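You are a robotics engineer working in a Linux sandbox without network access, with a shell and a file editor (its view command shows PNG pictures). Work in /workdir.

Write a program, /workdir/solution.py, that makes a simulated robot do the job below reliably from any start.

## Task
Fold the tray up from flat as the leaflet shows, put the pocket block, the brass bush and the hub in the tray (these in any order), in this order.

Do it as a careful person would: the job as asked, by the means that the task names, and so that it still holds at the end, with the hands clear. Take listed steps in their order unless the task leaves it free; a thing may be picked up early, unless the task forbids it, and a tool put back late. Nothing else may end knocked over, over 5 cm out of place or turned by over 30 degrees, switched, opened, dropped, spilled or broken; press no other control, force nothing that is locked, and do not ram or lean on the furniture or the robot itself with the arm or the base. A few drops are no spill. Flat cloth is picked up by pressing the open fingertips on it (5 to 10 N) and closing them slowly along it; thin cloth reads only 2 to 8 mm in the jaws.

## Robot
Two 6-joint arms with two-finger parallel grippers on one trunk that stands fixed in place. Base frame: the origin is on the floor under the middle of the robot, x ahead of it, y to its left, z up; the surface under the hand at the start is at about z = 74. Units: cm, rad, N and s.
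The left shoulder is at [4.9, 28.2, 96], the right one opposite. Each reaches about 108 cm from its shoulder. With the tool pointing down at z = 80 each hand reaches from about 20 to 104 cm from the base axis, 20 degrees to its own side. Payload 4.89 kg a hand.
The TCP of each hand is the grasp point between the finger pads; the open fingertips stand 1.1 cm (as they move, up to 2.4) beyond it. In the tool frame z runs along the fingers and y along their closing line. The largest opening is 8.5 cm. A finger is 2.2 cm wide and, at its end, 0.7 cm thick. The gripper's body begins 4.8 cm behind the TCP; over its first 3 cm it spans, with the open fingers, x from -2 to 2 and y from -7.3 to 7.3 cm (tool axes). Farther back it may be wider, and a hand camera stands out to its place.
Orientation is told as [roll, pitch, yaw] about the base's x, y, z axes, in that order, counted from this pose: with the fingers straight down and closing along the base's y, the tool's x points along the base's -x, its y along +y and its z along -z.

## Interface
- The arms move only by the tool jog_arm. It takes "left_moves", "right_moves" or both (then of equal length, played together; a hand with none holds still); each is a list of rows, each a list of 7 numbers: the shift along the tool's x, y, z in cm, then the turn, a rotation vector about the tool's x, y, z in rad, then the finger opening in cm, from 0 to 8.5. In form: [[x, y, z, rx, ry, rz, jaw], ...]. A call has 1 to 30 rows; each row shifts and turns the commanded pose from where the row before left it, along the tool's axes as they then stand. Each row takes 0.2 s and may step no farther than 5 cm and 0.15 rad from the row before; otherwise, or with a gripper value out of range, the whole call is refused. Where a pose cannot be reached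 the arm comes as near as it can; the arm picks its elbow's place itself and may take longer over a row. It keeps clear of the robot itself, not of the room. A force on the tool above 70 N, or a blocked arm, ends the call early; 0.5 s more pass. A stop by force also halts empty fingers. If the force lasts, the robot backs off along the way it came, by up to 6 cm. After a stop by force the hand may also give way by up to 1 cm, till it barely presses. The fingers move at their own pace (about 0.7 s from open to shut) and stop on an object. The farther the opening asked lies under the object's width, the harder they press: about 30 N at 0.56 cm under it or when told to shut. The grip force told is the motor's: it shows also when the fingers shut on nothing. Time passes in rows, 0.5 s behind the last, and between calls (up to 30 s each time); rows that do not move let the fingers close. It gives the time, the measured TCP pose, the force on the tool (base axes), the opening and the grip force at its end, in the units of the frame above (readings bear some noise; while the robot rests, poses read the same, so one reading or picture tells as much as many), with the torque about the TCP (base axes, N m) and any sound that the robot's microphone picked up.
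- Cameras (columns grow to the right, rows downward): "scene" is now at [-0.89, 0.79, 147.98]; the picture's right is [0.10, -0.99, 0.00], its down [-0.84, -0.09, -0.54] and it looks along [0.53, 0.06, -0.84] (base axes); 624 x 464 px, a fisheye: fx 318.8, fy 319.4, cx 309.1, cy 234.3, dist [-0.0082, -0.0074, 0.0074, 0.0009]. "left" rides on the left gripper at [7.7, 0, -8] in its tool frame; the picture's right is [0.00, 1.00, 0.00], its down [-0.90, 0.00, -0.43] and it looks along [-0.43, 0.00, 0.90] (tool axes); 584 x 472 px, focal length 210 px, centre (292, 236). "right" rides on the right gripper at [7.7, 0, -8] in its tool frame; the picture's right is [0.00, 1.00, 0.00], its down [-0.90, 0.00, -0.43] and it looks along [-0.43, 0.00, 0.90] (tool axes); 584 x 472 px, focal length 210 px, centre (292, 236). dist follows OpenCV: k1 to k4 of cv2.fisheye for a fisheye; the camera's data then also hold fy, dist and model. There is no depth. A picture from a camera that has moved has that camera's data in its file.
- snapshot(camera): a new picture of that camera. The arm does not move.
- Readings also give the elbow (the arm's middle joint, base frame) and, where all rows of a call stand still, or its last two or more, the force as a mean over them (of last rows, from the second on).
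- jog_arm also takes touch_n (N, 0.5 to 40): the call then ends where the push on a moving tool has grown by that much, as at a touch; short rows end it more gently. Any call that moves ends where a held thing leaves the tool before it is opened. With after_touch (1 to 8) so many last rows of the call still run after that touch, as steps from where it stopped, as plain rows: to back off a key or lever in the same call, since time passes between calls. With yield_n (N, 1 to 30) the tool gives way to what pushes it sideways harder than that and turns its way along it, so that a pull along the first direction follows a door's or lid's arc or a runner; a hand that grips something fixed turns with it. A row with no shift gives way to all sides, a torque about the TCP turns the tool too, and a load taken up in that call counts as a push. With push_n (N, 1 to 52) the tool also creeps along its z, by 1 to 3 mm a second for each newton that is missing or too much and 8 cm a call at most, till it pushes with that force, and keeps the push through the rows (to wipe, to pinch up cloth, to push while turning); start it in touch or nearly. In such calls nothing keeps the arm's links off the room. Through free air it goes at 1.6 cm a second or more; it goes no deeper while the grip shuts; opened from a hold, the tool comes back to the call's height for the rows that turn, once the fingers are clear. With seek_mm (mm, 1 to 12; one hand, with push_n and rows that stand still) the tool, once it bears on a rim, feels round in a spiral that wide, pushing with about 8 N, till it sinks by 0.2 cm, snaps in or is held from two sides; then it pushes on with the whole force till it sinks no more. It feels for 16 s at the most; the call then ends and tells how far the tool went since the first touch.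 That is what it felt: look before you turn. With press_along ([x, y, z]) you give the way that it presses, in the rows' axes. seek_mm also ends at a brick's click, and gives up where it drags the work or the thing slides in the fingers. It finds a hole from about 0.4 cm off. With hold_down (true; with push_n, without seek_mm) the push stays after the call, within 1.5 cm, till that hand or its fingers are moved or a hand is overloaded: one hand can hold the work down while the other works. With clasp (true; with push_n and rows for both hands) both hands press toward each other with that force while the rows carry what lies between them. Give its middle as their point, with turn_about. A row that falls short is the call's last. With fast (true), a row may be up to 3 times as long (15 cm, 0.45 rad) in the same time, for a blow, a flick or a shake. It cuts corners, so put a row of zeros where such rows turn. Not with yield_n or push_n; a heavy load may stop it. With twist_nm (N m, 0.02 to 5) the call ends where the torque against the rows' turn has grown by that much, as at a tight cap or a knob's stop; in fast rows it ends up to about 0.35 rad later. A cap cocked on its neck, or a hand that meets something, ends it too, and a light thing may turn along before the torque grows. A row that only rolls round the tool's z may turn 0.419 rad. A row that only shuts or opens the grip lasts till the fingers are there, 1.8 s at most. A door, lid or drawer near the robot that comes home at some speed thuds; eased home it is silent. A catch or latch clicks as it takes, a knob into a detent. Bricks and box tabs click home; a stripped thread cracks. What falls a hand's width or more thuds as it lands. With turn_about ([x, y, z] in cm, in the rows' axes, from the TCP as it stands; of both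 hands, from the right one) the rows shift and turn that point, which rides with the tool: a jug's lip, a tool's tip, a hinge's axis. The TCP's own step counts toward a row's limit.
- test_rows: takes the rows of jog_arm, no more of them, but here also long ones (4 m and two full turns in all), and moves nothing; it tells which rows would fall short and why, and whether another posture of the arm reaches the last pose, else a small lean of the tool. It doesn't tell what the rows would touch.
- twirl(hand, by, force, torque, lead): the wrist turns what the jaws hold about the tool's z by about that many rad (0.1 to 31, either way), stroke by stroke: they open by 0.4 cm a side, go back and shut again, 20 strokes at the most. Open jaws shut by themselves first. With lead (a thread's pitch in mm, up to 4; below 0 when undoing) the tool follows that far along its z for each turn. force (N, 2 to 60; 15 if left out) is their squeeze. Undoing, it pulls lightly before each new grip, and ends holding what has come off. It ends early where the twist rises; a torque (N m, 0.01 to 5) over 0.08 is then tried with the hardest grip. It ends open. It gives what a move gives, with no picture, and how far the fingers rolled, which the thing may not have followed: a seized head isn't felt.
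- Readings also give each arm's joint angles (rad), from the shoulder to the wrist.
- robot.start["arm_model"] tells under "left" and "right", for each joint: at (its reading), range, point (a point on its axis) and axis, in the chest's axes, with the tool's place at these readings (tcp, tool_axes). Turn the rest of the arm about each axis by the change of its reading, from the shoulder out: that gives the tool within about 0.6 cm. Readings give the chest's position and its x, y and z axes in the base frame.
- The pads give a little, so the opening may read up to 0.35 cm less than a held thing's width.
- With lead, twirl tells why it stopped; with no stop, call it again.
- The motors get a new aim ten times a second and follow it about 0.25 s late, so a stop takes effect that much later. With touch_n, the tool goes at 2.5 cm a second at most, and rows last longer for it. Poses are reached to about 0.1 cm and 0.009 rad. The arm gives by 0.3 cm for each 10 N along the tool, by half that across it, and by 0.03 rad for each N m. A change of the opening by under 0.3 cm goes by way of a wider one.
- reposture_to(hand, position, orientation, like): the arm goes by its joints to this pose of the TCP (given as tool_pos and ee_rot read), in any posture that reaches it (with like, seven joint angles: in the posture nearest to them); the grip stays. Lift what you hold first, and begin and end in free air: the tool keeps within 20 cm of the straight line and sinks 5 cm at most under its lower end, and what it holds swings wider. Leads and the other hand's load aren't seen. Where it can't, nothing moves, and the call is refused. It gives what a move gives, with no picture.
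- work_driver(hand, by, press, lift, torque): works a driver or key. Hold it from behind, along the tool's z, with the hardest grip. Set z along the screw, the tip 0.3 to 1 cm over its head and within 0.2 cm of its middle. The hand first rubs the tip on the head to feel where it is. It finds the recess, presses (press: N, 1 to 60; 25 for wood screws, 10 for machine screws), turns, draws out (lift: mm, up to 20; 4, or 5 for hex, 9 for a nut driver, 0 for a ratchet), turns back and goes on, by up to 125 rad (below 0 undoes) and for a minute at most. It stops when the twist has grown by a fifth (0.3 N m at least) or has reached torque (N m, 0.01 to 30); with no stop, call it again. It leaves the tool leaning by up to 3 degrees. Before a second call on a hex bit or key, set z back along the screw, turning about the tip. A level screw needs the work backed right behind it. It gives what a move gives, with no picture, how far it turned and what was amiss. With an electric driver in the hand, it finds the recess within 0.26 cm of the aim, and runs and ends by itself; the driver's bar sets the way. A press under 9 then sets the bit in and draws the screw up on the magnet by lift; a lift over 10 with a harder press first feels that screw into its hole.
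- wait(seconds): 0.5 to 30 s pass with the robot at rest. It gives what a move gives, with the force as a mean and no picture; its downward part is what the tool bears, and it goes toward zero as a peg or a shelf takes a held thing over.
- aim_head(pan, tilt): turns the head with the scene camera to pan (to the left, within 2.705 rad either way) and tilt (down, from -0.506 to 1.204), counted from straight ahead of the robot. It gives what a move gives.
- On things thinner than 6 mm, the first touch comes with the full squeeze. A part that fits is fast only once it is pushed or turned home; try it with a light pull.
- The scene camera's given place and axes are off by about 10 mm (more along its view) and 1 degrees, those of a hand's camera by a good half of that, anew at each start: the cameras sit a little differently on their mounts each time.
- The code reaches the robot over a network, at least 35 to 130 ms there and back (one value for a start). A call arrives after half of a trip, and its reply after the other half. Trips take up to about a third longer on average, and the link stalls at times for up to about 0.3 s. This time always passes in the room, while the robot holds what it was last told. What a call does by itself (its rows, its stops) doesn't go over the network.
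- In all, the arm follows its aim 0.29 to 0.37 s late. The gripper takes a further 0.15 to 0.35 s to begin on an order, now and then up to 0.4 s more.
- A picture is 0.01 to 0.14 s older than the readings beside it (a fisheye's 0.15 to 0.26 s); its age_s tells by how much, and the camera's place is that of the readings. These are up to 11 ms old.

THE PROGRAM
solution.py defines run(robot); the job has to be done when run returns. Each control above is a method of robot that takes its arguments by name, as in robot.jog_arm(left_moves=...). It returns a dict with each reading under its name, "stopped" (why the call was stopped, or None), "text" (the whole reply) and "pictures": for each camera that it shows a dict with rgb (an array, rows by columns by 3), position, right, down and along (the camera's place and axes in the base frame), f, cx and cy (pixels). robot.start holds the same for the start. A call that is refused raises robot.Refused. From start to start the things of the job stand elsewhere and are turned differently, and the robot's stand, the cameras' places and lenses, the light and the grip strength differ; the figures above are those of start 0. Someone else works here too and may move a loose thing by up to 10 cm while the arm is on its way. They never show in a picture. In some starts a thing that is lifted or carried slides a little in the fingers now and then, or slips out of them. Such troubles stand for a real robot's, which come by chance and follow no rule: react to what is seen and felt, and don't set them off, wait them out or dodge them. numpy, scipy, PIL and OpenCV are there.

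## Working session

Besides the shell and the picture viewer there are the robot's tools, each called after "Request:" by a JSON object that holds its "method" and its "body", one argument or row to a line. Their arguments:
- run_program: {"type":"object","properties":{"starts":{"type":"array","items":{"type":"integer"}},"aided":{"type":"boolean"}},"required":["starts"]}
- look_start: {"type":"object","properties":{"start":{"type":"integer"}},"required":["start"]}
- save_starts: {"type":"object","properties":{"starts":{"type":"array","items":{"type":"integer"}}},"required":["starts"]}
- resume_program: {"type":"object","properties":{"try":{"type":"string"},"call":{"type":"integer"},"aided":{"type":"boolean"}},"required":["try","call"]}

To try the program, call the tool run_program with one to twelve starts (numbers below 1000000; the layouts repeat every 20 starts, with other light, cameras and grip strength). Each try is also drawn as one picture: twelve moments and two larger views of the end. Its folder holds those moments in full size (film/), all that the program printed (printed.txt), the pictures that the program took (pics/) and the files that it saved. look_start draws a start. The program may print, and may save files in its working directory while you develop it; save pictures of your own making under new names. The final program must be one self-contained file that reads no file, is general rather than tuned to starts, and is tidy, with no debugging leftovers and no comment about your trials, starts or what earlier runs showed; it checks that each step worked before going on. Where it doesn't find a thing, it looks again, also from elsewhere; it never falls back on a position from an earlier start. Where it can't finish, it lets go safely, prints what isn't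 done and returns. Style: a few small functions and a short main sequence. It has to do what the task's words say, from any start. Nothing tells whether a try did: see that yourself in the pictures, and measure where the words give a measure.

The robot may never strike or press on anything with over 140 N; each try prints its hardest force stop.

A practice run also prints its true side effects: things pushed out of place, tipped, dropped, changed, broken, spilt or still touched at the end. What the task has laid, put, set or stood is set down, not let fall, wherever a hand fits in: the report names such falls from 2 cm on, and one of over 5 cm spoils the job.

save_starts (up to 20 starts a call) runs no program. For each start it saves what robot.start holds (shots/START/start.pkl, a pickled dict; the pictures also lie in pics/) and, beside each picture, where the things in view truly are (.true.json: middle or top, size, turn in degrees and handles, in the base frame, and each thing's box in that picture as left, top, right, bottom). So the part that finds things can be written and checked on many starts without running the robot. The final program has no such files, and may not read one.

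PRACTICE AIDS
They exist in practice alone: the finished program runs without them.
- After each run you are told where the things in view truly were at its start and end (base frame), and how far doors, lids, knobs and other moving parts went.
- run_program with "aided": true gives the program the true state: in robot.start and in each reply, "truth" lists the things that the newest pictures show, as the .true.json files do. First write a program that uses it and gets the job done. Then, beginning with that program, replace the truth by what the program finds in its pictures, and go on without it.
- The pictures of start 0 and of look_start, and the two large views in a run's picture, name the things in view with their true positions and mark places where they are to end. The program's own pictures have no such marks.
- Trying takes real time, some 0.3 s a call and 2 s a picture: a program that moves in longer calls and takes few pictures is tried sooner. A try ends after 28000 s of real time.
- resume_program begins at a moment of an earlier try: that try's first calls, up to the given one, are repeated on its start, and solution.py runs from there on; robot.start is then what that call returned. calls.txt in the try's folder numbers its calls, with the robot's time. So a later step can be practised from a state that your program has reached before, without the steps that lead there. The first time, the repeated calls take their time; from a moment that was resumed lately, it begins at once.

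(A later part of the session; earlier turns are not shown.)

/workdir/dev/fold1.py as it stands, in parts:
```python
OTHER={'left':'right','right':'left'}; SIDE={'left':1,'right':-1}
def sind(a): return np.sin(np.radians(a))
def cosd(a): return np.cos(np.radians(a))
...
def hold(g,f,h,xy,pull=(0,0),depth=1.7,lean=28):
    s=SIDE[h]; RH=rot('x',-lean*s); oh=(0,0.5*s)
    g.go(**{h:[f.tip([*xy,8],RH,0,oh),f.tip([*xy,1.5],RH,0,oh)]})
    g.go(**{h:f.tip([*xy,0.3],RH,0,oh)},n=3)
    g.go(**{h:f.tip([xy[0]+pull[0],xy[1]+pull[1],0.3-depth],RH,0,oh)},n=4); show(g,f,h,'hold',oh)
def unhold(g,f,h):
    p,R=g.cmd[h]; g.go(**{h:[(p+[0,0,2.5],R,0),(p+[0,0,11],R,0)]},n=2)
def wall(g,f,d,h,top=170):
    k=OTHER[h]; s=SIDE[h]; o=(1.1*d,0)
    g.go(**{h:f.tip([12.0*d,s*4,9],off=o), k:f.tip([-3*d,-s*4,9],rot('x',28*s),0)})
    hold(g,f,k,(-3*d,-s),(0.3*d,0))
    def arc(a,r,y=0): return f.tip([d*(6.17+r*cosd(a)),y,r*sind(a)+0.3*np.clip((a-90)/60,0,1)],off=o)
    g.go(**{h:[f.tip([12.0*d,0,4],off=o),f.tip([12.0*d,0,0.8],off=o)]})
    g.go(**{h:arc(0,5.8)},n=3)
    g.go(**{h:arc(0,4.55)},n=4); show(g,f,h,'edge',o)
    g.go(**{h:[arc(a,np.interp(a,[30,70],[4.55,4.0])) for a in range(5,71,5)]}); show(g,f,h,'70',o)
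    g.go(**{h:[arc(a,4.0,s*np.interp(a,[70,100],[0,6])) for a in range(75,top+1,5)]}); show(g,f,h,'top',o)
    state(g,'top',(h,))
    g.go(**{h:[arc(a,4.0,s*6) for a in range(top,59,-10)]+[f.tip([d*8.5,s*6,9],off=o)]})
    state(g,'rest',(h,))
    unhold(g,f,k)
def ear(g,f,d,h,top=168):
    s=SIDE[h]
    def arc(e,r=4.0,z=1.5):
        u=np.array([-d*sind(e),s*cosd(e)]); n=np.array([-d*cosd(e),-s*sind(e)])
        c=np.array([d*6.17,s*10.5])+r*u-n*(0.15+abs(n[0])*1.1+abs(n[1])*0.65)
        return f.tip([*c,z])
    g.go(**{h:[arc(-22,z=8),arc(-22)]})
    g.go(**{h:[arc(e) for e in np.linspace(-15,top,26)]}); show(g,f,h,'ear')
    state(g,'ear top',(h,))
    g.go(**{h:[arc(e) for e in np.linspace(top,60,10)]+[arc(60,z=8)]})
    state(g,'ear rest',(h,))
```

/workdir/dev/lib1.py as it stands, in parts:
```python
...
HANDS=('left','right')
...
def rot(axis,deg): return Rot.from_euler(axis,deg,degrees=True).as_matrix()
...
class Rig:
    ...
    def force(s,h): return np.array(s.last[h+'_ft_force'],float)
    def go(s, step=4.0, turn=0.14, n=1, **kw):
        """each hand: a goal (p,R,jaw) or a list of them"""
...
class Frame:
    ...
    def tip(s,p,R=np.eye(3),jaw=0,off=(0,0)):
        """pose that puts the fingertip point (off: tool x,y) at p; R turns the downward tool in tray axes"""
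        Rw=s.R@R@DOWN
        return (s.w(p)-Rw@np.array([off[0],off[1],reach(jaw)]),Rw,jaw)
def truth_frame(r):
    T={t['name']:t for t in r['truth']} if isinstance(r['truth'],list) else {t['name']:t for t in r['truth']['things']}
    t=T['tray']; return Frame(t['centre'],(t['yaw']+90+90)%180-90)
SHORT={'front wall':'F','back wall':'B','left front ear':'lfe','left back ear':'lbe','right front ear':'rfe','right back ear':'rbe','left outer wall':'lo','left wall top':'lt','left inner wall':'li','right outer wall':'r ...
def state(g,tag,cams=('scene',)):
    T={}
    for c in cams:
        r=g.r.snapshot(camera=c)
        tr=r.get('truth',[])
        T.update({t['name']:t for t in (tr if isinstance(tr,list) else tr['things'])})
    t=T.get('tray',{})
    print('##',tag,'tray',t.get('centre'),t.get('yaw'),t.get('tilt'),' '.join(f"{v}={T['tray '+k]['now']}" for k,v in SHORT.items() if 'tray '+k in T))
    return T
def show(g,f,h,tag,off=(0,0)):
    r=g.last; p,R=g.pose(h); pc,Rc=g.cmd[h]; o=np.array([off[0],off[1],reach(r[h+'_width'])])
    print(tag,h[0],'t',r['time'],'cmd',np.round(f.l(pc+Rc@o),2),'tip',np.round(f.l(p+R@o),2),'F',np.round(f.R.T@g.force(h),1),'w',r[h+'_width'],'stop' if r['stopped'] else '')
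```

Request:
{"method": "run_program", "body": {
  "starts": [0],
  "aided": true
}}

```text
start 0: the program ran to its end; ended at 114 s after 61 calls; force stops 1, the hardest at 72 N; side effects: none; picture: runs/009_start0/film.png
truly, at the start (base frame, cm): tray middle [62.6, 6.7, 74.1], turned -107.0 degrees; pocket block middle [63.9, 34.2, 75.1], turned -90.0 degrees; tray inside top [63.0, 6.6, 74.3], turned -107.0 degrees; brass bush middle [76.1, -9.9, 75.6], turned 118.0 degrees; hub middle [62.8, -21.3, 75.3], turned 105.0 degrees; tray left front ear middle [58.3, 21.9, 74.1], turned to 0.0 degrees (shut 90.0, open 0.0); tray left wall top middle [67.4, 22.3, 74.1], turned to 0.0 degrees (shut 90.0, open 0.0); tray left inner wall middle [68.2, 25.0, 74.1], turned to 0.0 degrees (shut 90.0, open 0.0); tray left outer wall middle [66.5, 19.5, 74.1], turned to 0.0 degrees (shut 90.0, open 0.0); tray right inner wall middle [57.0, -11.6, 74.1], turned to 0.0 degrees (shut 90.0, open 0.0); tray right back ear middle [66.9, -8.4, 74.1], turned to 0.0 degrees (shut 90.0, open 0.0); tray right wall top middle [57.8, -8.8, 74.1], turned to 0.0 degrees (shut 90.0, open 0.0); tray left back ear middle [74.7, 16.8, 74.1], turned to 0.0 degrees (shut 90.0, open 0.0); tray right outer wall middle [58.7, -6.1, 74.1], turned to 0.0 degrees (shut 90.0, open 0.0); tray front wall middle [54.3, 9.3, 74.1], turned to 0.0 degrees (shut 90.0, open 0.0); tray back wall middle [70.9, 4.2, 74.1], turned to 0.0 degrees (shut 90.0, open 0.0)
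truly, at the end (base frame, cm): tray middle [63.1, 0.2, 74.1], turned -96.0 degrees; pocket block middle [63.9, 34.2, 75.1], turned -90.0 degrees; tray inside top [63.5, 0.1, 74.3], turned -96.0 degrees; brass bush middle [76.1, -9.9, 75.6], turned 118.0 degrees; hub middle [66.2, -24.5, 75.3], turned 107.0 degrees; tray right front ear middle [54.0, -11.7, 76.4], turned to -33.8 degrees (shut 90.0, open 0.0); tray front wall middle [56.8, 0.8, 76.7], turned to 84.1 degrees (shut 90.0, open 0.0); tray left inner wall middle [65.1, 19.2, 74.2], turned to -0.0 degrees (shut 90.0, open 0.0); tray right outer wall middle [61.8, -13.2, 74.2], turned to 0.5 degrees (shut 90.0, open 0.0); tray left wall top middle [64.8, 16.4, 74.2], turned to 1.1 degrees (shut 90.0, open 0.0); tray left front ear middle [57.4, 13.9, 76.5], turned to -16.5 degrees (shut 90.0, open 0.0); tray right wall top middle [61.5, -16.0, 74.2], turned to 1.2 degrees (shut 90.0, open 0.0); tray left outer wall middle [64.5, 13.5, 74.2], turned to 0.1 degrees (shut 90.0, open 0.0); tray left back ear middle [72.3, 12.2, 76.3], turned to -27.7 degrees (shut 90.0, open 0.0); tray right inner wall middle [61.2, -18.8, 74.3], turned to 1.2 degrees (shut 90.0, open 0.0); tray right back ear middle [69.4, -13.5, 76.3], turned to -23.7 degrees (shut 90.0, open 0.0)
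truly, parts that move: tray left front ear turns from 90 (shut) to 0 (open) degrees: 0 at the start, -52.2 to 0 on the way, -16.5 at the end; tray left wall top turns from 90 (shut) to 0 (open) degrees: 0 at the start, 0 to 1.7 on the way, 1.1 at the end; tray left inner wall turns from 90 (shut) to 0 (open) degrees: 0 at the start, 0 to 0 on the way, -0 at the end; tray left outer wall turns from 90 (shut) to 0 (open) degrees: 0 at the start, -0.1 to 0.4 on the way, 0.1 at the end; tray right inner wall turns from 90 (shut) to 0 (open) degrees: 0 at the start, 0 to 1.4 on the way, 1.2 at the end; tray right back ear turns from 90 (shut) to 0 (open) degrees: 0 at the start, -40.1 to 0 on the way, -23.7 at the end; tray right wall top turns from 90 (shut) to 0 (open) degrees: 0 at the start, 0 to 1.7 on the way, 1.2 at the end; tray left back ear turns from 90 (shut) to 0 (open) degrees: 0 at the start, -40.1 to 0 on the way, -27.7 at the end
-0.0 ro=0.0 rt=-0.0 ri=-0.0
hold l t 31.7 cmd [-2.7  1.  -1.4] tip [-2.81  1.02  0.08] F [-15.1   0.1  37.3] w 0.0 
edge r t 36.9 cmd [10.72 -0.    0.  ] tip [11.39  0.03  0.09] F [17.1  5.2 -0.2] w 0.0 
70 r t 40.4 cmd [ 7.54 -0.    3.76] tip [ 7.71 -0.03  3.9 ] F [ 4.8 -1.1  2.9] w 0.0 
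top r t 45.2 cmd [ 2.23 -6.    0.99] tip [ 2.78 -6.01  2.24] F [ 8.5 -2.5 22.7] w 0.0 
## top tray [62.8, 6.7, 74.1] -107.0 0 F=80.9 B=150.9 lfe=-34.0 lbe=-40.1 rfe=-33.9 rbe=-40.1 lo=0.2 lt=-0.0 ro=0.1 rt=-0.0 ri=-0.0
## rest tray [62.8, 6.7, 74.1] -107.0 0 F=80.9 B=80.2 lfe=-34.0 lbe=-31.6 rfe=-33.9 rbe=-31.7 lo=0.2 lt=-0.0 li=-0.0 ro=0.1 rt=-0.0
hold r t 57.3 cmd [-0.  -3.  -0.9] tip [-0.01 -2.97  0.12] F [-4.8 -0.2 17.3] w 0.0 
ear l t 65.0 cmd [-4.01  6.87  1.5 ] tip [-3.18  7.96  3.03] F [11.  24.4 33.7] w 0.0 
## ear top tray [61.3, 0.1, 74.1] -103.0 0 F=136.6 B=80.0 lfe=-0.1 lbe=-31.1 rfe=-33.4 rbe=-27.9 lo=-0.1 lt=1.7 li=-0.0 ro=0.6 rt=0.2
## ear rest tray [61.4, 0.3, 74.1] -103.0 0 F=80.9 B=80.1 lfe=-5.8 lbe=-31.1 rfe=-33.4 rbe=-27.9 lo=0.1 lt=1.2 li=-0.0 ro=0.5 rt=0.2
ear l t 76.2 cmd [4.01 6.87 1.5 ] tip [4.08 6.9  1.54] F [0.6 0.6 0.1] w 0.0 
## ear top tray [61.4, 0.3, 74.1] -103.0 0 F=80.9 B=80.1 lfe=-5.8 lbe=-31.1 rfe=-33.4 rbe=-27.9 lo=0.1 lt=1.2 li=-0.0 ro=0.5 rt=0.2
## ear rest tray [61.4, 0.3, 74.1] -103.0 0 F=80.9 B=80.1 lfe=-5.8 lbe=-31.1 rfe=-33.4 rbe=-27.9 lo=0.1 lt=1.2 li=-0.0 ro=0.5 rt=0.2
hold l t 87.0 cmd [ 0.   3.  -0.9] tip [0.09 3.04 0.07] F [-6.4 -0.7 23.7] w 0.0 
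ear r t 94.7 cmd [-4.01 -6.87  1.5 ] tip [-4.07 -6.93  1.69] F [-1.8 -1.8  4.2] w 0.0 
## ear top tray [62.3, 0.3, 74.1] -100.0 0 F=138.5 B=80.0 lfe=-16.6 lbe=-31.1 rfe=-34.0 rbe=-27.9 lo=0.1 lt=1.2 li=-0.0 ro=1.3 rt=0.9
## ear rest tray [62.5, 0.2, 74.1] -99.0 0 F=84.5 B=80.2 lfe=-16.5 lbe=-31.9 rfe=-34.0 lo=0.1 lt=1.1 li=-0.0 ro=2.2 rt=1.7 ri=1.4
STOP stopped in row 6 (right hand): the force on the tool passed its limit at 72 N (the readings are from after the stop); the commanded pose is now the measured one
ear r t 106.0 cmd [ 4.01 -6.87  1.5 ] tip [ 4.63 -6.73  1.52] F [0.  0.9 0.3] w 0.0 
## ear top tray [63.1, 0.2, 74.1] -96.0 0 F=84.1 B=79.1 lfe=-16.5 lbe=-27.7 rfe=-33.8 rbe=-23.7 lo=0.1 lt=1.1 li=-0.0 ro=0.5 rt=1.2
## ear rest tray [63.1, 0.2, 74.1] -96.0 0 F=84.1 B=79.1 lfe=-16.5 lbe=-27.7 rfe=-33.8 rbe=-23.7 lo=0.1 lt=1.1 li=-0.0 ro=0.5 rt=1.2
## end tray [63.1, 0.2, 74.1] -96.0 0 F=84.1 lfe=-16.5 lbe=-27.7 rfe=-33.8 rbe=-23.7 lo=0.1 lt=1.1 li=-0.0 ro=0.5 rt=1.2 ri=1.2
```

```bash
cd /workdir; cut -c1-200 runs/009_start0/printed.txt | head -9; cat > dev/mont.py <<'E'
import sys,glob,cv2,numpy as np
run=sorted(glob.glob(f'runs/{sys.argv[1]}*'))[0]; fs=sorted(f for f in glob.glob(run+'/pics/*.png') if '/000_' not in f)
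sel=sys.argv[2] if len(sys.argv)>2 else ':'
fs=[fs[i] for i in eval(sel)] if sel.startswith('[') else eval(f'fs[{sel}]')
cols=int(sys.argv[3]) if len(sys.argv)>3 else 3; sc=float(sys.argv[4]) if len(sys.argv)>4 else 0.8
ims=[]
for f in fs:
    im=cv2.imread(f)
    if 'scene' not in f: im=im[::-1,::-1]
    im=cv2.resize(im,(int(584*sc),int(472*sc)),interpolation=cv2.INTER_AREA if sc<1 else cv2.INTER_CUBIC); cv2.putText(im,f.split('/')[-1][:-4],(4,18),0,0.6,(0,255,255),2); ims.append(im)
while len(ims)%cols: ims.append(ims[0]*0)
cv2.imwrite('mine/m.png',np.vstack([np.hstack(ims[i:i+cols]) for i in range(0,len(ims),cols)]))
print(len(glob.glob(run+'/pics/*.png'))-3,'pictures')
E
python3 dev/mont.py 009 0:6
```

```text
[62.6  6.7 74. ] -17.0
hold r t 6.4 cmd [ 2.7 -1.  -1.4] tip [ 3.07 -1.    0.09] F [ 2.2 -3.3 28.1] w 0.0 
edge l t 10.6 cmd [-10.72   0.     0.  ] tip [-11.24  -0.03   0.  ] F [-13.1  -0.9   5. ] w 0.0 
70 l t 14.2 cmd [-7.54  0.    3.76] tip [-7.73 -0.01  3.74] F [-6.2 -0.2  2.9] w 0.0 
top l t 18.9 cmd [-2.23  6.    0.99] tip [-2.54  5.81  1.91] F [-15.8  -3.4  23. ] w 0.0 
## top tray [62.8, 6.7, 74.1] -107.0 0 F=154.4 B=0.0 lfe=-52.2 lbe=0.0 rfe=-52.2 rbe=0.0 lo=0.0 lt=-0.0 li=-0.0 ro=0.0 rt=-0.0
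## rest tray [62.8, 6.7, 74.1] -107.0 0 F=80.9 B=0.0 lfe=-34.0 lbe=0.0 rfe=-34.0 rbe=0.0 lo=0.0 lt=-0.0 ro=0.0 rt=-0.0 ri=-0.0
hold l t 31.7 cmd [-2.7  1.  -1.4] tip [-2.81  1.02  0.08] F [-15.1   0.1  37.3] w 0.0 
edge r t 36.9 cmd [10.72 -0.    0.  ] tip [11.39  0.03  0.09] F [17.1  5.2 -0.2] w 0.0 
15 pictures
```

View /workdir/mine/m.png

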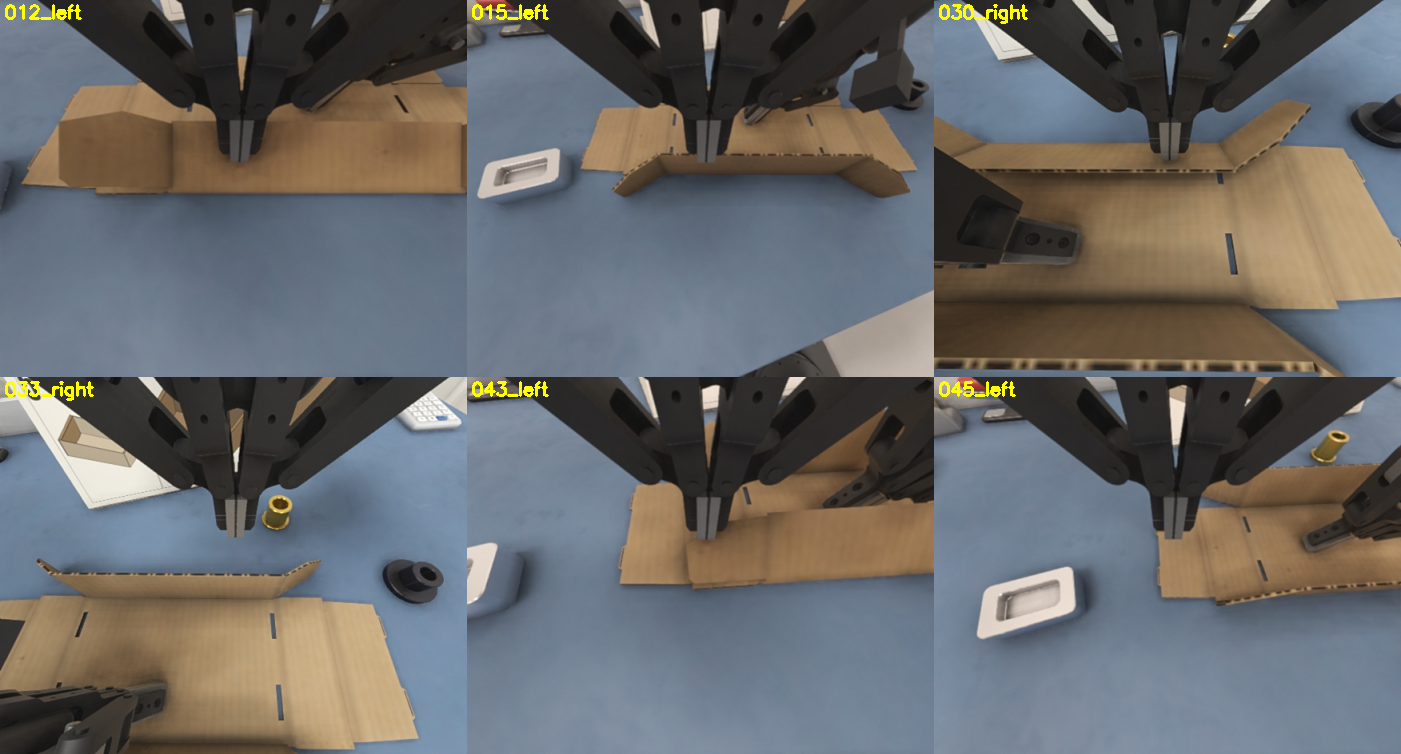

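```bash
cd /workdir; python3 - <<'E'
s=open('dev/fold1.py').read()
s=s[:s.index('def ear(')]
s=s.replace("def wall(g,f,d,h,top=170):","def wall(g,f,d,h,top=135,dwell=0):").replace("    state(g,'top',(h,))\n","    if dwell: g.r.wait(seconds=dwell)\n    state(g,'top',(h,))\n").replace("+0.3*np.clip((a-90)/60,0,1)","")
s+='''def ear(g,f,d,h,top=150):
    s=SIDE[h]
    def arc(e,r=4.0,z=1.5):
        u=np.array([-d*sind(e),s*cosd(e)]); n=np.array([-d*cosd(e),-s*sind(e)])
        c=np.array([d*6.7,s*10.5])+r*u-n*(0.15+abs(n[0])*1.1+abs(n[1])*0.65)
        return f.tip([*c,z])
    g.go(**{h:[f.tip([d*10.3,s*14.3,8]),f.tip([d*10.3,s*14.3,1.5])]})
    g.go(**{h:[arc(e) for e in np.linspace(-10,60,12)]},step=0.8); show(g,f,h,'ear60')
    state(g,'ear 60',(h,))
    g.go(**{h:[arc(e) for e in np.linspace(66,top,14)]}); show(g,f,h,'ear')
    state(g,'ear top',(h,))
    g.go(**{h:[arc(e) for e in np.linspace(top,55,10)]+[arc(55,z=8)]})
    state(g,'ear rest',(h,))
'''
open('dev/fold1.py','w').write(s)
s=open('dev/lib1.py').read()
s=s.replace("for k,v in SHORT.items() if 'tray '+k in T))","for k,v in SHORT.items() if 'tray '+k in T and abs(T['tray '+k]['now'])>0.9))")
open('dev/lib1.py','w').write(s)
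E
cat dev/lib1.py dev/fold1.py > solution.py;  cat >> solution.py <<'E'
def run(robot):
    g=Rig(robot); f=truth_frame(robot.start); print(f.o,f.yaw)
    wall(g,f,-1,'left')
    g.go(left=f.tip([-3,14,10]),right=f.tip([3,-14,10]))
    wall(g,f,1,'right',dwell=20)
    for h in HANDS:
        s=SIDE[h]; k=OTHER[h]
        g.go(**{h:f.tip([0,s*14,9]),k:f.tip([0,-s*4,9],rot('x',28*s))})
        hold(g,f,k,(0,-s*3),depth=1.4)
        for d in (-1,1): ear(g,f,d,h)
        unhold(g,f,k)
    g.go(left=f.tip([-3,16,14],jaw=8.5),right=f.tip([-3,-16,14],jaw=8.5))
    state(g,'end',('left','right','scene'))
E
```

```text
(no output)
```

Request:
{"method": "run_program", "body": {
  "starts": [0],
  "aided": true
}}

```text
start 0: the program ran to its end; ended at 137 s after 70 calls; force stops 0; side effects: none; picture: runs/010_start0/film.png
truly, at the start (base frame, cm): tray middle [62.6, 6.7, 74.1], turned -107.0 degrees; pocket block middle [63.9, 34.2, 75.1], turned -90.0 degrees; tray inside top [63.0, 6.6, 74.3], turned -107.0 degrees; brass bush middle [76.1, -9.9, 75.6], turned 118.0 degrees; hub middle [62.8, -21.3, 75.3], turned 105.0 degrees; tray left front ear middle [58.3, 21.9, 74.1], turned to 0.0 degrees (shut 90.0, open 0.0); tray left wall top middle [67.4, 22.3, 74.1], turned to 0.0 degrees (shut 90.0, open 0.0); tray left inner wall middle [68.2, 25.0, 74.1], turned to 0.0 degrees (shut 90.0, open 0.0); tray left outer wall middle [66.5, 19.5, 74.1], turned to 0.0 degrees (shut 90.0, open 0.0); tray right inner wall middle [57.0, -11.6, 74.1], turned to 0.0 degrees (shut 90.0, open 0.0); tray right back ear middle [66.9, -8.4, 74.1], turned to 0.0 degrees (shut 90.0, open 0.0); tray right wall top middle [57.8, -8.8, 74.1], turned to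 0.0 degrees (shut 90.0, open 0.0); tray left back ear middle [74.7, 16.8, 74.1], turned to 0.0 degrees (shut 90.0, open 0.0); tray right outer wall middle [58.7, -6.1, 74.1], turned to 0.0 degrees (shut 90.0, open 0.0); tray front wall middle [54.3, 9.3, 74.1], turned to 0.0 degrees (shut 90.0, open 0.0); tray back wall middle [70.9, 4.2, 74.1], turned to 0.0 degrees (shut 90.0, open 0.0)
truly, at the end (base frame, cm): tray middle [62.9, 6.9, 74.1], turned -108.0 degrees; pocket block middle [63.9, 34.2, 75.1], turned -90.0 degrees; tray inside top [63.2, 6.8, 74.3], turned -108.0 degrees; brass bush middle [76.1, -9.9, 75.6], turned 118.0 degrees; hub middle [62.8, -21.3, 75.3], turned 105.0 degrees; tray left front ear middle [61.7, 18.7, 77.4], turned to 80.5 degrees (shut 90.0, open 0.0); tray right front ear middle [55.0, -2.2, 77.4], turned to 77.9 degrees (shut 90.0, open 0.0); tray left back ear middle [70.1, 16.2, 77.1], turned to 77.2 degrees (shut 90.0, open 0.0); tray right back ear middle [63.4, -4.9, 77.1], turned to 76.7 degrees (shut 90.0, open 0.0); tray left wall top middle [67.8, 22.4, 74.2], turned to -0.0 degrees (shut 90.0, open 0.0); tray right wall top middle [57.9, -8.6, 74.2], turned to -0.0 degrees (shut 90.0, open 0.0); tray left outer wall middle [66.9, 19.7, 74.2], turned to 0.1 degrees (shut 90.0, open 0.0); tray right outer wall middle [58.8, -5.9, 74.2], turned to 0.0 degrees (shut 90.0, open 0.0); tray left inner wall middle [68.7, 25.1, 74.2], turned to -0.0 degrees (shut 90.0, open 0.0); tray right inner wall middle [57.1, -11.3, 74.2], turned to -0.0 degrees (shut 90.0, open 0.0); tray front wall middle [56.0, 9.1, 76.5], turned to 66.2 degrees (shut 90.0, open 0.0)
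truly, parts that move: tray left front ear turns from 90 (shut) to 0 (open) degrees: 0 at the start, -0.6 to 156.8 on the way, 80.5 at the end; tray left wall top turns from 90 (shut) to 0 (open) degrees: 0 at the start, 0 to 0 on the way, -0 at the end; tray left inner wall turns from 90 (shut) to 0 (open) degrees: 0 at the start, 0 to 0 on the way, -0 at the end; tray left outer wall turns from 90 (shut) to 0 (open) degrees: 0 at the start, 0 to 0.1 on the way, 0.1 at the end; tray right inner wall turns from 90 (shut) to 0 (open) degrees: 0 at the start, 0 to 0 on the way, -0 at the end; tray right back ear turns from 90 (shut) to 0 (open) degrees: 0 at the start, -2.8 to 148.3 on the way, 76.7 at the end; tray right wall top turns from 90 (shut) to 0 (open) degrees: 0 at the start, 0 to 0 on the way, -0 at the end; tray left back ear turns from 90 (shut) to 0 (open) degrees: 0 at the start, -2.8 to 149.3 on the way, 77.2 at the end
cmd [-2.7  1.  -1.4] tip [-2.83  0.93  0.08] F [-15.7  -0.8  37.7] w 0.0 
edge r t 37.0 cmd [10.72 -0.    0.  ] tip [11.37  0.01  0.06] F [15.6  4.6  0.3] w 0.0 
70 r t 40.6 cmd [ 7.54 -0.    3.76] tip [ 7.73 -0.06  3.93] F [ 5.3 -0.6  3.3] w 0.0 
top r t 43.9 cmd [ 3.34 -6.    2.83] tip [ 3.54 -5.97  3.04] F [5.  0.5 5.2] w 0.0 
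## top tray [62.8, 6.8, 74.1] -108.0 0 F=68.8 B=135.8 lbe=-2.8 rbe=-2.8
## rest tray [62.8, 6.8, 74.1] -108.0 0 F=68.8 B=80.8 lbe=-1.2 rbe=-1.2
hold r t 75.9 cmd [-0.  -3.  -1.1] tip [ 0.06 -3.06  0.11] F [-4.9 -4.2 22.7] w 0.0 
ear60 l t 82.0 cmd [-3.87 13.59  1.5 ] tip [-3.93 13.51  1.48] F [-2.5 -0.3 -0.3] w 0.0 
## ear 60 tray [62.9, 6.8, 74.1] -108.0 0 F=88.9 B=80.8 lfe=63.0 lbe=-1.2 rbe=-1.2
ear l t 85.6 cmd [-3.46  7.75  1.5 ] tip [-3.51  7.75  1.41] F [ 0.5 -0.2 -1. ] w 0.0 
## ear top tray [62.9, 6.8, 74.1] -108.0 0 F=66.0 B=80.8 lfe=156.8 lbe=-1.2 rbe=-1.2
## ear rest tray [62.9, 6.8, 74.1] -108.0 0 F=65.8 B=80.8 lfe=81.4 lbe=-1.2 rbe=-1.2
ear60 l t 94.1 cmd [ 3.87 13.59  1.5 ] tip [ 3.91 13.57  1.56] F [0.9 0.7 1.3] w 0.0 
## ear 60 tray [62.9, 6.8, 74.1] -108.0 0 F=65.8 B=91.7 lfe=81.4 lbe=64.5 rbe=-1.2
ear l t 97.7 cmd [3.46 7.75 1.5 ] tip [3.42 7.75 1.49] F [0.6 0.5 0.4] w 0.0 
## ear top tray [62.9, 6.8, 74.1] -108.0 0 F=65.8 B=78.3 lfe=81.3 lbe=149.3 rbe=-1.2
## ear rest tray [62.9, 6.8, 74.1] -108.0 0 F=65.8 B=77.8 lfe=81.3 lbe=77.3 rbe=-1.2
hold l t 108.5 cmd [ 0.   3.  -1.1] tip [0.13 2.93 0.08] F [-7.9 -4.  31.1] w 0.0 
ear60 r t 114.5 cmd [ -3.87 -13.59   1.5 ] tip [ -3.93 -13.64   1.54] F [ 0.  -0.7  0.3] w 0.0 
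## ear 60 tray [62.9, 6.8, 74.1] -108.0 0 F=75.2 B=77.8 lfe=80.6 lbe=77.2 rfe=64.9 rbe=-1.2
ear r t 118.1 cmd [-3.46 -7.75  1.5 ] tip [-3.46 -7.83  1.42] F [ 0.3 -1.5  0.6] w 0.0 
## ear top tray [62.9, 6.8, 74.1] -108.0 0 F=66.3 B=77.8 lfe=80.5 lbe=77.2 rfe=150.7 rbe=-1.2
## ear rest tray [62.9, 6.8, 74.1] -108.0 0 F=66.2 B=77.8 lfe=80.5 lbe=77.2 rfe=77.9 rbe=-1.1
ear60 r t 126.7 cmd [  3.87 -13.59   1.5 ] tip [  3.94 -13.61   1.46] F [ 1.1 -0.2  0.7] w 0.0 
## ear 60 tray [62.9, 6.8, 74.1] -108.0 0 F=66.2 B=91.8 lfe=80.5 lbe=77.2 rfe=77.9 rbe=58.0
ear r t 130.3 cmd [ 3.46 -7.75  1.5 ] tip [ 3.42 -7.76  1.53] F [-0.2  0.2 -0.6] w 0.0 
## ear top tray [62.9, 6.8, 74.1] -108.0 0 F=66.2 B=77.6 lfe=80.5 lbe=77.2 rfe=77.9 rbe=148.3
## ear rest tray [63.0, 6.8, 74.1] -108.0 0 F=66.2 B=77.1 lfe=80.5 lbe=77.2 rfe=77.9 rbe=76.7
## end tray [62.9, 6.9, 74.1] -108.0 0 F=66.2 lfe=80.5 lbe=77.2 rfe=77.9 rbe=76.7
```

```bash
cd /workdir; tail -5 runs/010_start0/calls.txt; cat dev/lib1.py dev/fold1.py > solution.py;  cat >> solution.py <<'E'
def run(robot):
    g=Rig(robot); f=Frame([62.9,6.85],-17.6)
    h='left'; s=SIDE[h]; k=OTHER[h]; o=(0,-0.65*s); C=(h,k)
    g.go(**{h:f.tip([0,s*22.3,9],off=o),k:f.tip([0,-s*6,9],rot('x',28*s))})
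    hold(g,f,k,(0,-s*6),(-0.3,0.3*s))
    def at(y,z,j=0): return f.tip([0,s*y,z],jaw=j,off=(0,-(0.65+j/2)*s))
    def arc(a,r): return at(16.6+r*cosd(a),r*sind(a))
    g.go(**{h:[at(22.2,4),at(22.2,0.8)]}); g.go(**{h:at(22.2,0)},n=3)
    g.go(**{h:arc(0,4.3)},n=4); show(g,f,h,'edge',o); state(g,'edge',C)
    g.go(**{h:[arc(a,4.3) for a in range(5,31,5)]}); show(g,f,h,'30',o); state(g,'30',C)
    g.go(**{h:[arc(a,np.interp(a,[30,70],[4.3,3.7])) for a in range(35,61,5)]}); show(g,f,h,'60',o); state(g,'60',C)
    g.go(**{h:[arc(a,np.interp(a,[30,70],[4.3,3.7])) for a in range(65,86,5)]}); show(g,f,h,'85',o); state(g,'85',C)
    v=np.array([16.6+3.7*cosd(85)-10.85,3.7*sind(85)-0.15])
    def swing(b): return at(10.85+v[0]*cosd(b)-v[1]*sind(b),0.15+v[0]*sind(b)+v[1]*cosd(b))
    for b0 in (0,30,60):
        g.go(**{h:[swing(b) for b in range(b0+5,b0+31,5)]}); show(g,f,h,f'sw{b0+30}',o); state(g,'sw',C)
    for z in (5.2,4.2,3.2):
        g.go(**{h:at(7.0,z)},n=4); show(g,f,h,f'z{z}',o); state(g,'dn',C)
E
```

```text
66 135.3 s jog_arm
67 136.8 s jog_arm
68 136.9 s snapshot
69 136.9 s snapshot
70 137.0 s snapshot
```

Request:
{"method": "resume_program", "body": {
  "try": "010_start0",
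  "call": 67,
  "aided": true
}}

```text
start 0: the program ran to its end; ended at 165 s after 36 calls; force stops 0; side effects: despatch is still touched; picture: runs/011_start0/film.png
truly, at the start (base frame, cm): tray middle [62.6, 6.7, 74.1], turned -107.0 degrees; pocket block middle [63.9, 34.2, 75.1], turned -90.0 degrees; tray inside top [63.0, 6.6, 74.3], turned -107.0 degrees; brass bush middle [76.1, -9.9, 75.6], turned 118.0 degrees; hub middle [62.8, -21.3, 75.3], turned 105.0 degrees; tray left front ear middle [58.3, 21.9, 74.1], turned to 0.0 degrees (shut 90.0, open 0.0); tray left wall top middle [67.4, 22.3, 74.1], turned to 0.0 degrees (shut 90.0, open 0.0); tray left inner wall middle [68.2, 25.0, 74.1], turned to 0.0 degrees (shut 90.0, open 0.0); tray left outer wall middle [66.5, 19.5, 74.1], turned to 0.0 degrees (shut 90.0, open 0.0); tray right inner wall middle [57.0, -11.6, 74.1], turned to 0.0 degrees (shut 90.0, open 0.0); tray right back ear middle [66.9, -8.4, 74.1], turned to 0.0 degrees (shut 90.0, open 0.0); tray right wall top middle [57.8, -8.8, 74.1], turned to 0.0 degrees (shut 90.0, open 0.0); tray left back ear middle [74.7, 16.8, 74.1], turned to 0.0 degrees (shut 90.0, open 0.0); tray right outer wall middle [58.7, -6.1, 74.1], turned to 0.0 degrees (shut 90.0, open 0.0); tray front wall middle [54.3, 9.3, 74.1], turned to 0.0 degrees (shut 90.0, open 0.0); tray back wall middle [70.9, 4.2, 74.1], turned to 0.0 degrees (shut 90.0, open 0.0)
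truly, at the end (base frame, cm): tray middle [62.9, 7.0, 74.1], turned -107.0 degrees; pocket block middle [63.9, 34.2, 75.1], turned -90.0 degrees; tray inside top [63.3, 6.9, 74.3], turned -107.0 degrees; brass bush middle [76.1, -9.9, 75.6], turned 118.0 degrees; tray left front ear middle [61.7, 18.9, 77.5], turned to 80.6 degrees (shut 90.0, open 0.0); tray right front ear middle [55.1, -2.1, 77.4], turned to 78.3 degrees (shut 90.0, open 0.0); tray right outer wall middle [58.9, -5.8, 74.1], turned to 0.1 degrees (shut 90.0, open 0.0); tray left outer wall middle [66.9, 19.8, 74.1], turned to 0.0 degrees (shut 90.0, open 0.0); tray front wall middle [56.1, 9.2, 76.5], turned to 65.7 degrees (shut 90.0, open 0.0); tray right wall top middle [58.1, -8.5, 74.2], turned to -0.0 degrees (shut 90.0, open 0.0); tray left wall top middle [67.8, 22.6, 74.2], turned to -0.0 degrees (shut 90.0, open 0.0); tray right back ear middle [67.0, -8.1, 75.1], turned to -1.5 degrees (shut 90.0, open 0.0); tray back wall middle [71.0, 4.5, 75.2], turned to 23.7 degrees (shut 90.0, open 0.0); tray left back ear middle [74.9, 17.1, 75.1], turned to -1.1 degrees (shut 90.0, open 0.0); tray right inner wall middle [57.2, -11.2, 74.2], turned to -0.0 degrees (shut 90.0, open 0.0); tray left inner wall middle [68.7, 25.3, 74.2], turned to -0.0 degrees (shut 90.0, open 0.0)
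truly, parts that move: tray left front ear turns from 90 (shut) to 0 (open) degrees: 0 at the start, 0 to 157.6 on the way, 80.6 at the end; tray left wall top turns from 90 (shut) to 0 (open) degrees: 0 at the start, 0 to 0 on the way, -0 at the end; tray left inner wall turns from 90 (shut) to 0 (open) degrees: 0 at the start, 0 to 0 on the way, -0 at the end; tray left outer wall turns from 90 (shut) to 0 (open) degrees: 0 at the start, 0 to 0.1 on the way, 0 at the end; tray right inner wall turns from 90 (shut) to 0 (open) degrees: 0 at the start, 0 to 0 on the way, -0 at the end; tray right back ear turns from 90 (shut) to 0 (open) degrees: 0 at the start, -1.6 to 0 on the way, -1.5 at the end; tray right wall top turns from 90 (shut) to 0 (open) degrees: 0 at the start, 0 to 0 on the way, -0 at the end; tray left back ear turns from 90 (shut) to 0 (open) degrees: 0 at the start, -1.6 to 0 on the way, -1.1 at the end
hold r t 141.9 cmd [-0.3 -5.7 -1.4] tip [-0.05 -5.98  0.09] F [ -1.3 -13.1  35.3] w 0.0 
edge l t 148.0 cmd [ 0.  20.9  0. ] tip [-0.13 21.1   0.3 ] F [0.6 2.2 5. ] w 0.0 
## edge tray [62.9, 6.9, 74.1] -107.0 0 F=65.7 B=23.7 lfe=80.6 lbe=-1.1 rfe=78.3 rbe=-1.5
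30 l t 150.1 cmd [-0.   20.32  2.15] tip [-0.19 20.34  2.16] F [ 0.4 -0.4  0.5] w 0.0 
## 30 tray [62.9, 6.9, 74.1] -107.0 0 F=65.7 B=23.7 lfe=80.6 lbe=-1.1 rfe=78.3 rbe=-1.5
60 l t 152.2 cmd [-0.   18.52  3.33] tip [-0.19 18.57  3.48] F [ 0.3  0.4 -0.7] w 0.0 
## 60 tray [62.9, 7.0, 74.1] -107.0 0 F=65.7 B=23.7 lfe=80.6 lbe=-1.1 rfe=78.3 rbe=-1.5
85 l t 154.0 cmd [ 0.   16.92  3.69] tip [-0.19 16.87  3.75] F [ 0.1  0.4 -0.4] w 0.0 
## 85 tray [62.9, 7.0, 74.1] -107.0 0 F=65.7 B=23.7 lfe=80.6 lbe=-1.1 rfe=78.3 rbe=-1.5
sw30 l t 156.1 cmd [ 0.   14.34  6.25] tip [-0.19 14.39  6.36] F [-0.4 -0.7  0.3] w 0.0 
## sw tray [62.9, 7.0, 74.1] -107.0 0 F=65.7 B=23.7 lfe=80.6 lbe=-1.1 rfe=78.3 rbe=-1.5
sw60 l t 158.1 cmd [ 0.   10.82  7.18] tip [-0.14 10.88  7.19] F [ 0.5  0.6 -0.3] w 0.0 
## sw tray [62.9, 7.0, 74.1] -107.0 0 F=65.7 B=23.7 lfe=80.6 lbe=-1.1 rfe=78.3 rbe=-1.5
sw90 l t 160.2 cmd [0.   7.31 6.22] tip [-0.08  7.33  6.31] F [ 0.4 -0.1 -0.4] w 0.0 
## sw tray [62.9, 7.0, 74.1] -107.0 0 F=65.7 B=23.7 lfe=80.6 lbe=-1.1 rfe=78.3 rbe=-1.5
z5.2 l t 161.9 cmd [-0.   7.   5.2] tip [-0.2   7.01  5.3 ] F [ 0.5 -0.8  0.3] w 0.0 
## dn tray [62.9, 7.0, 74.1] -107.0 0 F=65.7 B=23.7 lfe=80.6 lbe=-1.1 rfe=78.3 rbe=-1.5
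z4.2 l t 163.5 cmd [-0.   7.   4.2] tip [-0.17  7.    4.23] F [ 0.6  0.9 -0.1] w 0.0 
## dn tray [62.9, 7.0, 74.1] -107.0 0 F=65.7 B=23.7 lfe=80.6 lbe=-1.1 rfe=78.3 rbe=-1.5
z3.2 l t 165.2 cmd [-0.   7.   3.2] tip [-0.17  7.02  3.25] F [-0.7  0.1 -0.3] w 0.0 
## dn tray [62.9, 7.0, 74.1] -107.0 0 F=65.7 B=23.7 lfe=80.6 lbe=-1.1 rfe=78.3 rbe=-1.5
```

```bash
cd /workdir; cat > dev/fold1.py <<'E'
OTHER={'left':'right','right':'left'}; SIDE={'left':1,'right':-1}
def sind(a): return np.sin(np.radians(a))
def cosd(a): return np.cos(np.radians(a))
def still(g,h,n=3):
    g.go(**{h:(*g.cmd[h],g.jaw[h])},n=n); return g.force(h)
def nudge(g,h,d):
    p,R=g.cmd[h]; q=(p+d,R,g.jaw[h]); g.go(**{h:[q,q,q,q]}); return g.force(h)
def hold(g,f,h,xy,brace=(0,0),load=30,lean=28):
    s=SIDE[h]; RH=rot('x',-lean*s); oh=(0,0.5*s)
    g.go(**{h:[f.tip([*xy,8],RH,0,oh),f.tip([*xy,1.5],RH,0,oh)]})
    g.go(**{h:f.tip([*xy,-0.5],RH,0,oh)},n=5)
    want=f.R@[-brace[0],-brace[1],load]; F=g.force(h)
    for i in range(2):
        F=nudge(g,h,(F-want)/[40,40,24])
    show(g,f,h,'hold',oh)
def unhold(g,f,h):
    p,R=g.cmd[h]; g.go(**{h:[(p+[0,0,2.5],R,0),(p+[0,0,11],R,0)]},n=2)
def prise(g,f,h,at,out,R,N):
    """at(u,z): pose with the finger's face u outside the hinge"""
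    g.go(**{h:[at(R+0.9,4),at(R+0.9,0.8)]}); g.go(**{h:at(R+0.8,-0.05)},n=3)
    u=R-N/35
    g.go(**{h:[at(R+0.1,-0.05),at(u,-0.05)]},n=3); n=g.force(h)@f.R@out; 
    u+=(n-N)/30
    g.go(**{h:at(u,-0.05)},n=2); n2=g.force(h)@f.R@out
    g.go(**{h:[at(u*cosd(a),-0.05+R*sind(a)) for a in range(4,29,4)]}); print('prise',round(n,1),round(n2,1),round(u,2),np.round(g.force(h)@f.R,1))
    state(g,'prised',(h,))
    g.go(**{h:[at(R+0.3,2.0),at(R+0.4,0.3)]},n=2)
    state(g,'dropped',(h,))
def raise_path(at,R,top=60):
    return [at(R*cosd(a)+0.15*sind(a)-0.35,max(0.3,R*sind(a)-1.0)) for a in range(10,top+1,5)]
def wall(g,f,d,h,top=134,dwell=0):
    k=OTHER[h]; s=SIDE[h]; o=(1.1*d,0)
    g.go(**{h:f.tip([12.0*d,s*4,9],off=o), k:f.tip([-3*d,-s*4,9],rot('x',28*s),0)})
    hold(g,f,k,(-3*d,-s),(6*d,0))
    def at(u,z,y=0): return f.tip([d*(6.17+u),y,z],off=o)
    prise(g,f,h,at,np.array([d,0,0]),5.05,13)
    g.go(**{h:raise_path(at,5.05)},n=2); show(g,f,h,'60',o); state(g,'60',(h,))
    def arc(a): return at(3.9*cosd(a),3.9*sind(a),s*np.interp(a,[70,100],[0,6]))
    g.go(**{h:[arc(a) for a in np.linspace(65,top,15)]}); show(g,f,h,'top',o)
    while dwell>0: g.r.wait(seconds=min(30,dwell)); dwell-=30
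    state(g,'top',(h,))
    g.go(**{h:[at(3.9*cosd(a),3.9*sind(a),6*s) for a in range(top,59,-10)]+[at(2.5,9,6*s)]})
    state(g,'rest',(h,))
    unhold(g,f,k)
def ear(g,f,d,h,top=150):
    s=SIDE[h]
    def arc(e,r=4.0,z=1.5):
        u=np.array([-d*sind(e),s*cosd(e)]); n=np.array([-d*cosd(e),-s*sind(e)])
        c=np.array([d*6.6,s*10.5])+r*u-n*(0.15+abs(n[0])*1.1+abs(n[1])*0.65)
        return f.tip([*c,z])
    g.go(**{h:[f.tip([d*10.0,s*14.3,8]),f.tip([d*10.0,s*14.3,1.5])]})
    g.go(**{h:[arc(e) for e in np.linspace(-10,top,24)]},step=0.9)
    g.go(**{h:[arc(e) for e in np.linspace(top,55,10)]+[arc(55,z=8)]})
def all_walls(g,f,dw=(10,60)):
    wall(g,f,-1,'left',dwell=dw[0])
    g.go(left=f.tip([-3,14,10]),right=f.tip([3,-14,10]))
    wall(g,f,1,'right',dwell=dw[1])
    for h in HANDS:
        s=SIDE[h]; k=OTHER[h]
        g.go(**{h:f.tip([0,s*14,9]),k:f.tip([0,-s*4,9],rot('x',28*s))})
        hold(g,f,k,(0,-s*3),load=20)
        for d in (-1,1): ear(g,f,d,h)
        state(g,'ears',(h,))
        unhold(g,f,k)
E
cat dev/lib1.py dev/fold1.py > solution.py;  cat >> solution.py <<'E'
def run(robot):
    g=Rig(robot); f=truth_frame(robot.start)
    all_walls(g,f)
    h='left'; s=SIDE[h]; k=OTHER[h]; o=(-1.1,0); C=(h,k); RY=rot('z',-90*s)
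    def at(u,z): return f.tip([0,s*(16.6+u),z],RY,off=o)
    g.go(**{h:at(5.5,9),k:f.tip([0,-s*6,9],rot('x',28*s))})
    hold(g,f,k,(0,-s*6),(0,4*s))
    print('CALL MARK',g.last['time'])
    prise(g,f,h,at,np.array([0,s,0]),4.8,10)
    g.go(**{h:raise_path(at,4.8)},n=2); show(g,f,h,'60',o); state(g,'60',C)
    g.go(**{h:[at(3.6*cosd(a),3.6*sind(a)) for a in range(65,86,5)]}); show(g,f,h,'85',o); state(g,'85',C)
    v=np.array([16.6+3.6*cosd(85)-10.85,3.6*sind(85)-0.15])
    def swing(b): return at(10.85-16.6+v[0]*cosd(b)-v[1]*sind(b),0.15+v[0]*sind(b)+v[1]*cosd(b))
    for b0 in (0,30,60):
        g.go(**{h:[swing(b) for b in range(b0+5,b0+31,5)]}); show(g,f,h,f'sw{b0+30}',o); state(g,'sw',C)
    for z in (5.2,4.2,3.2):
        g.go(**{h:at(6.5-16.6,z)},n=4); show(g,f,h,f'z{z}',o); state(g,'dn',C)
E
```

```text
(no output)
```

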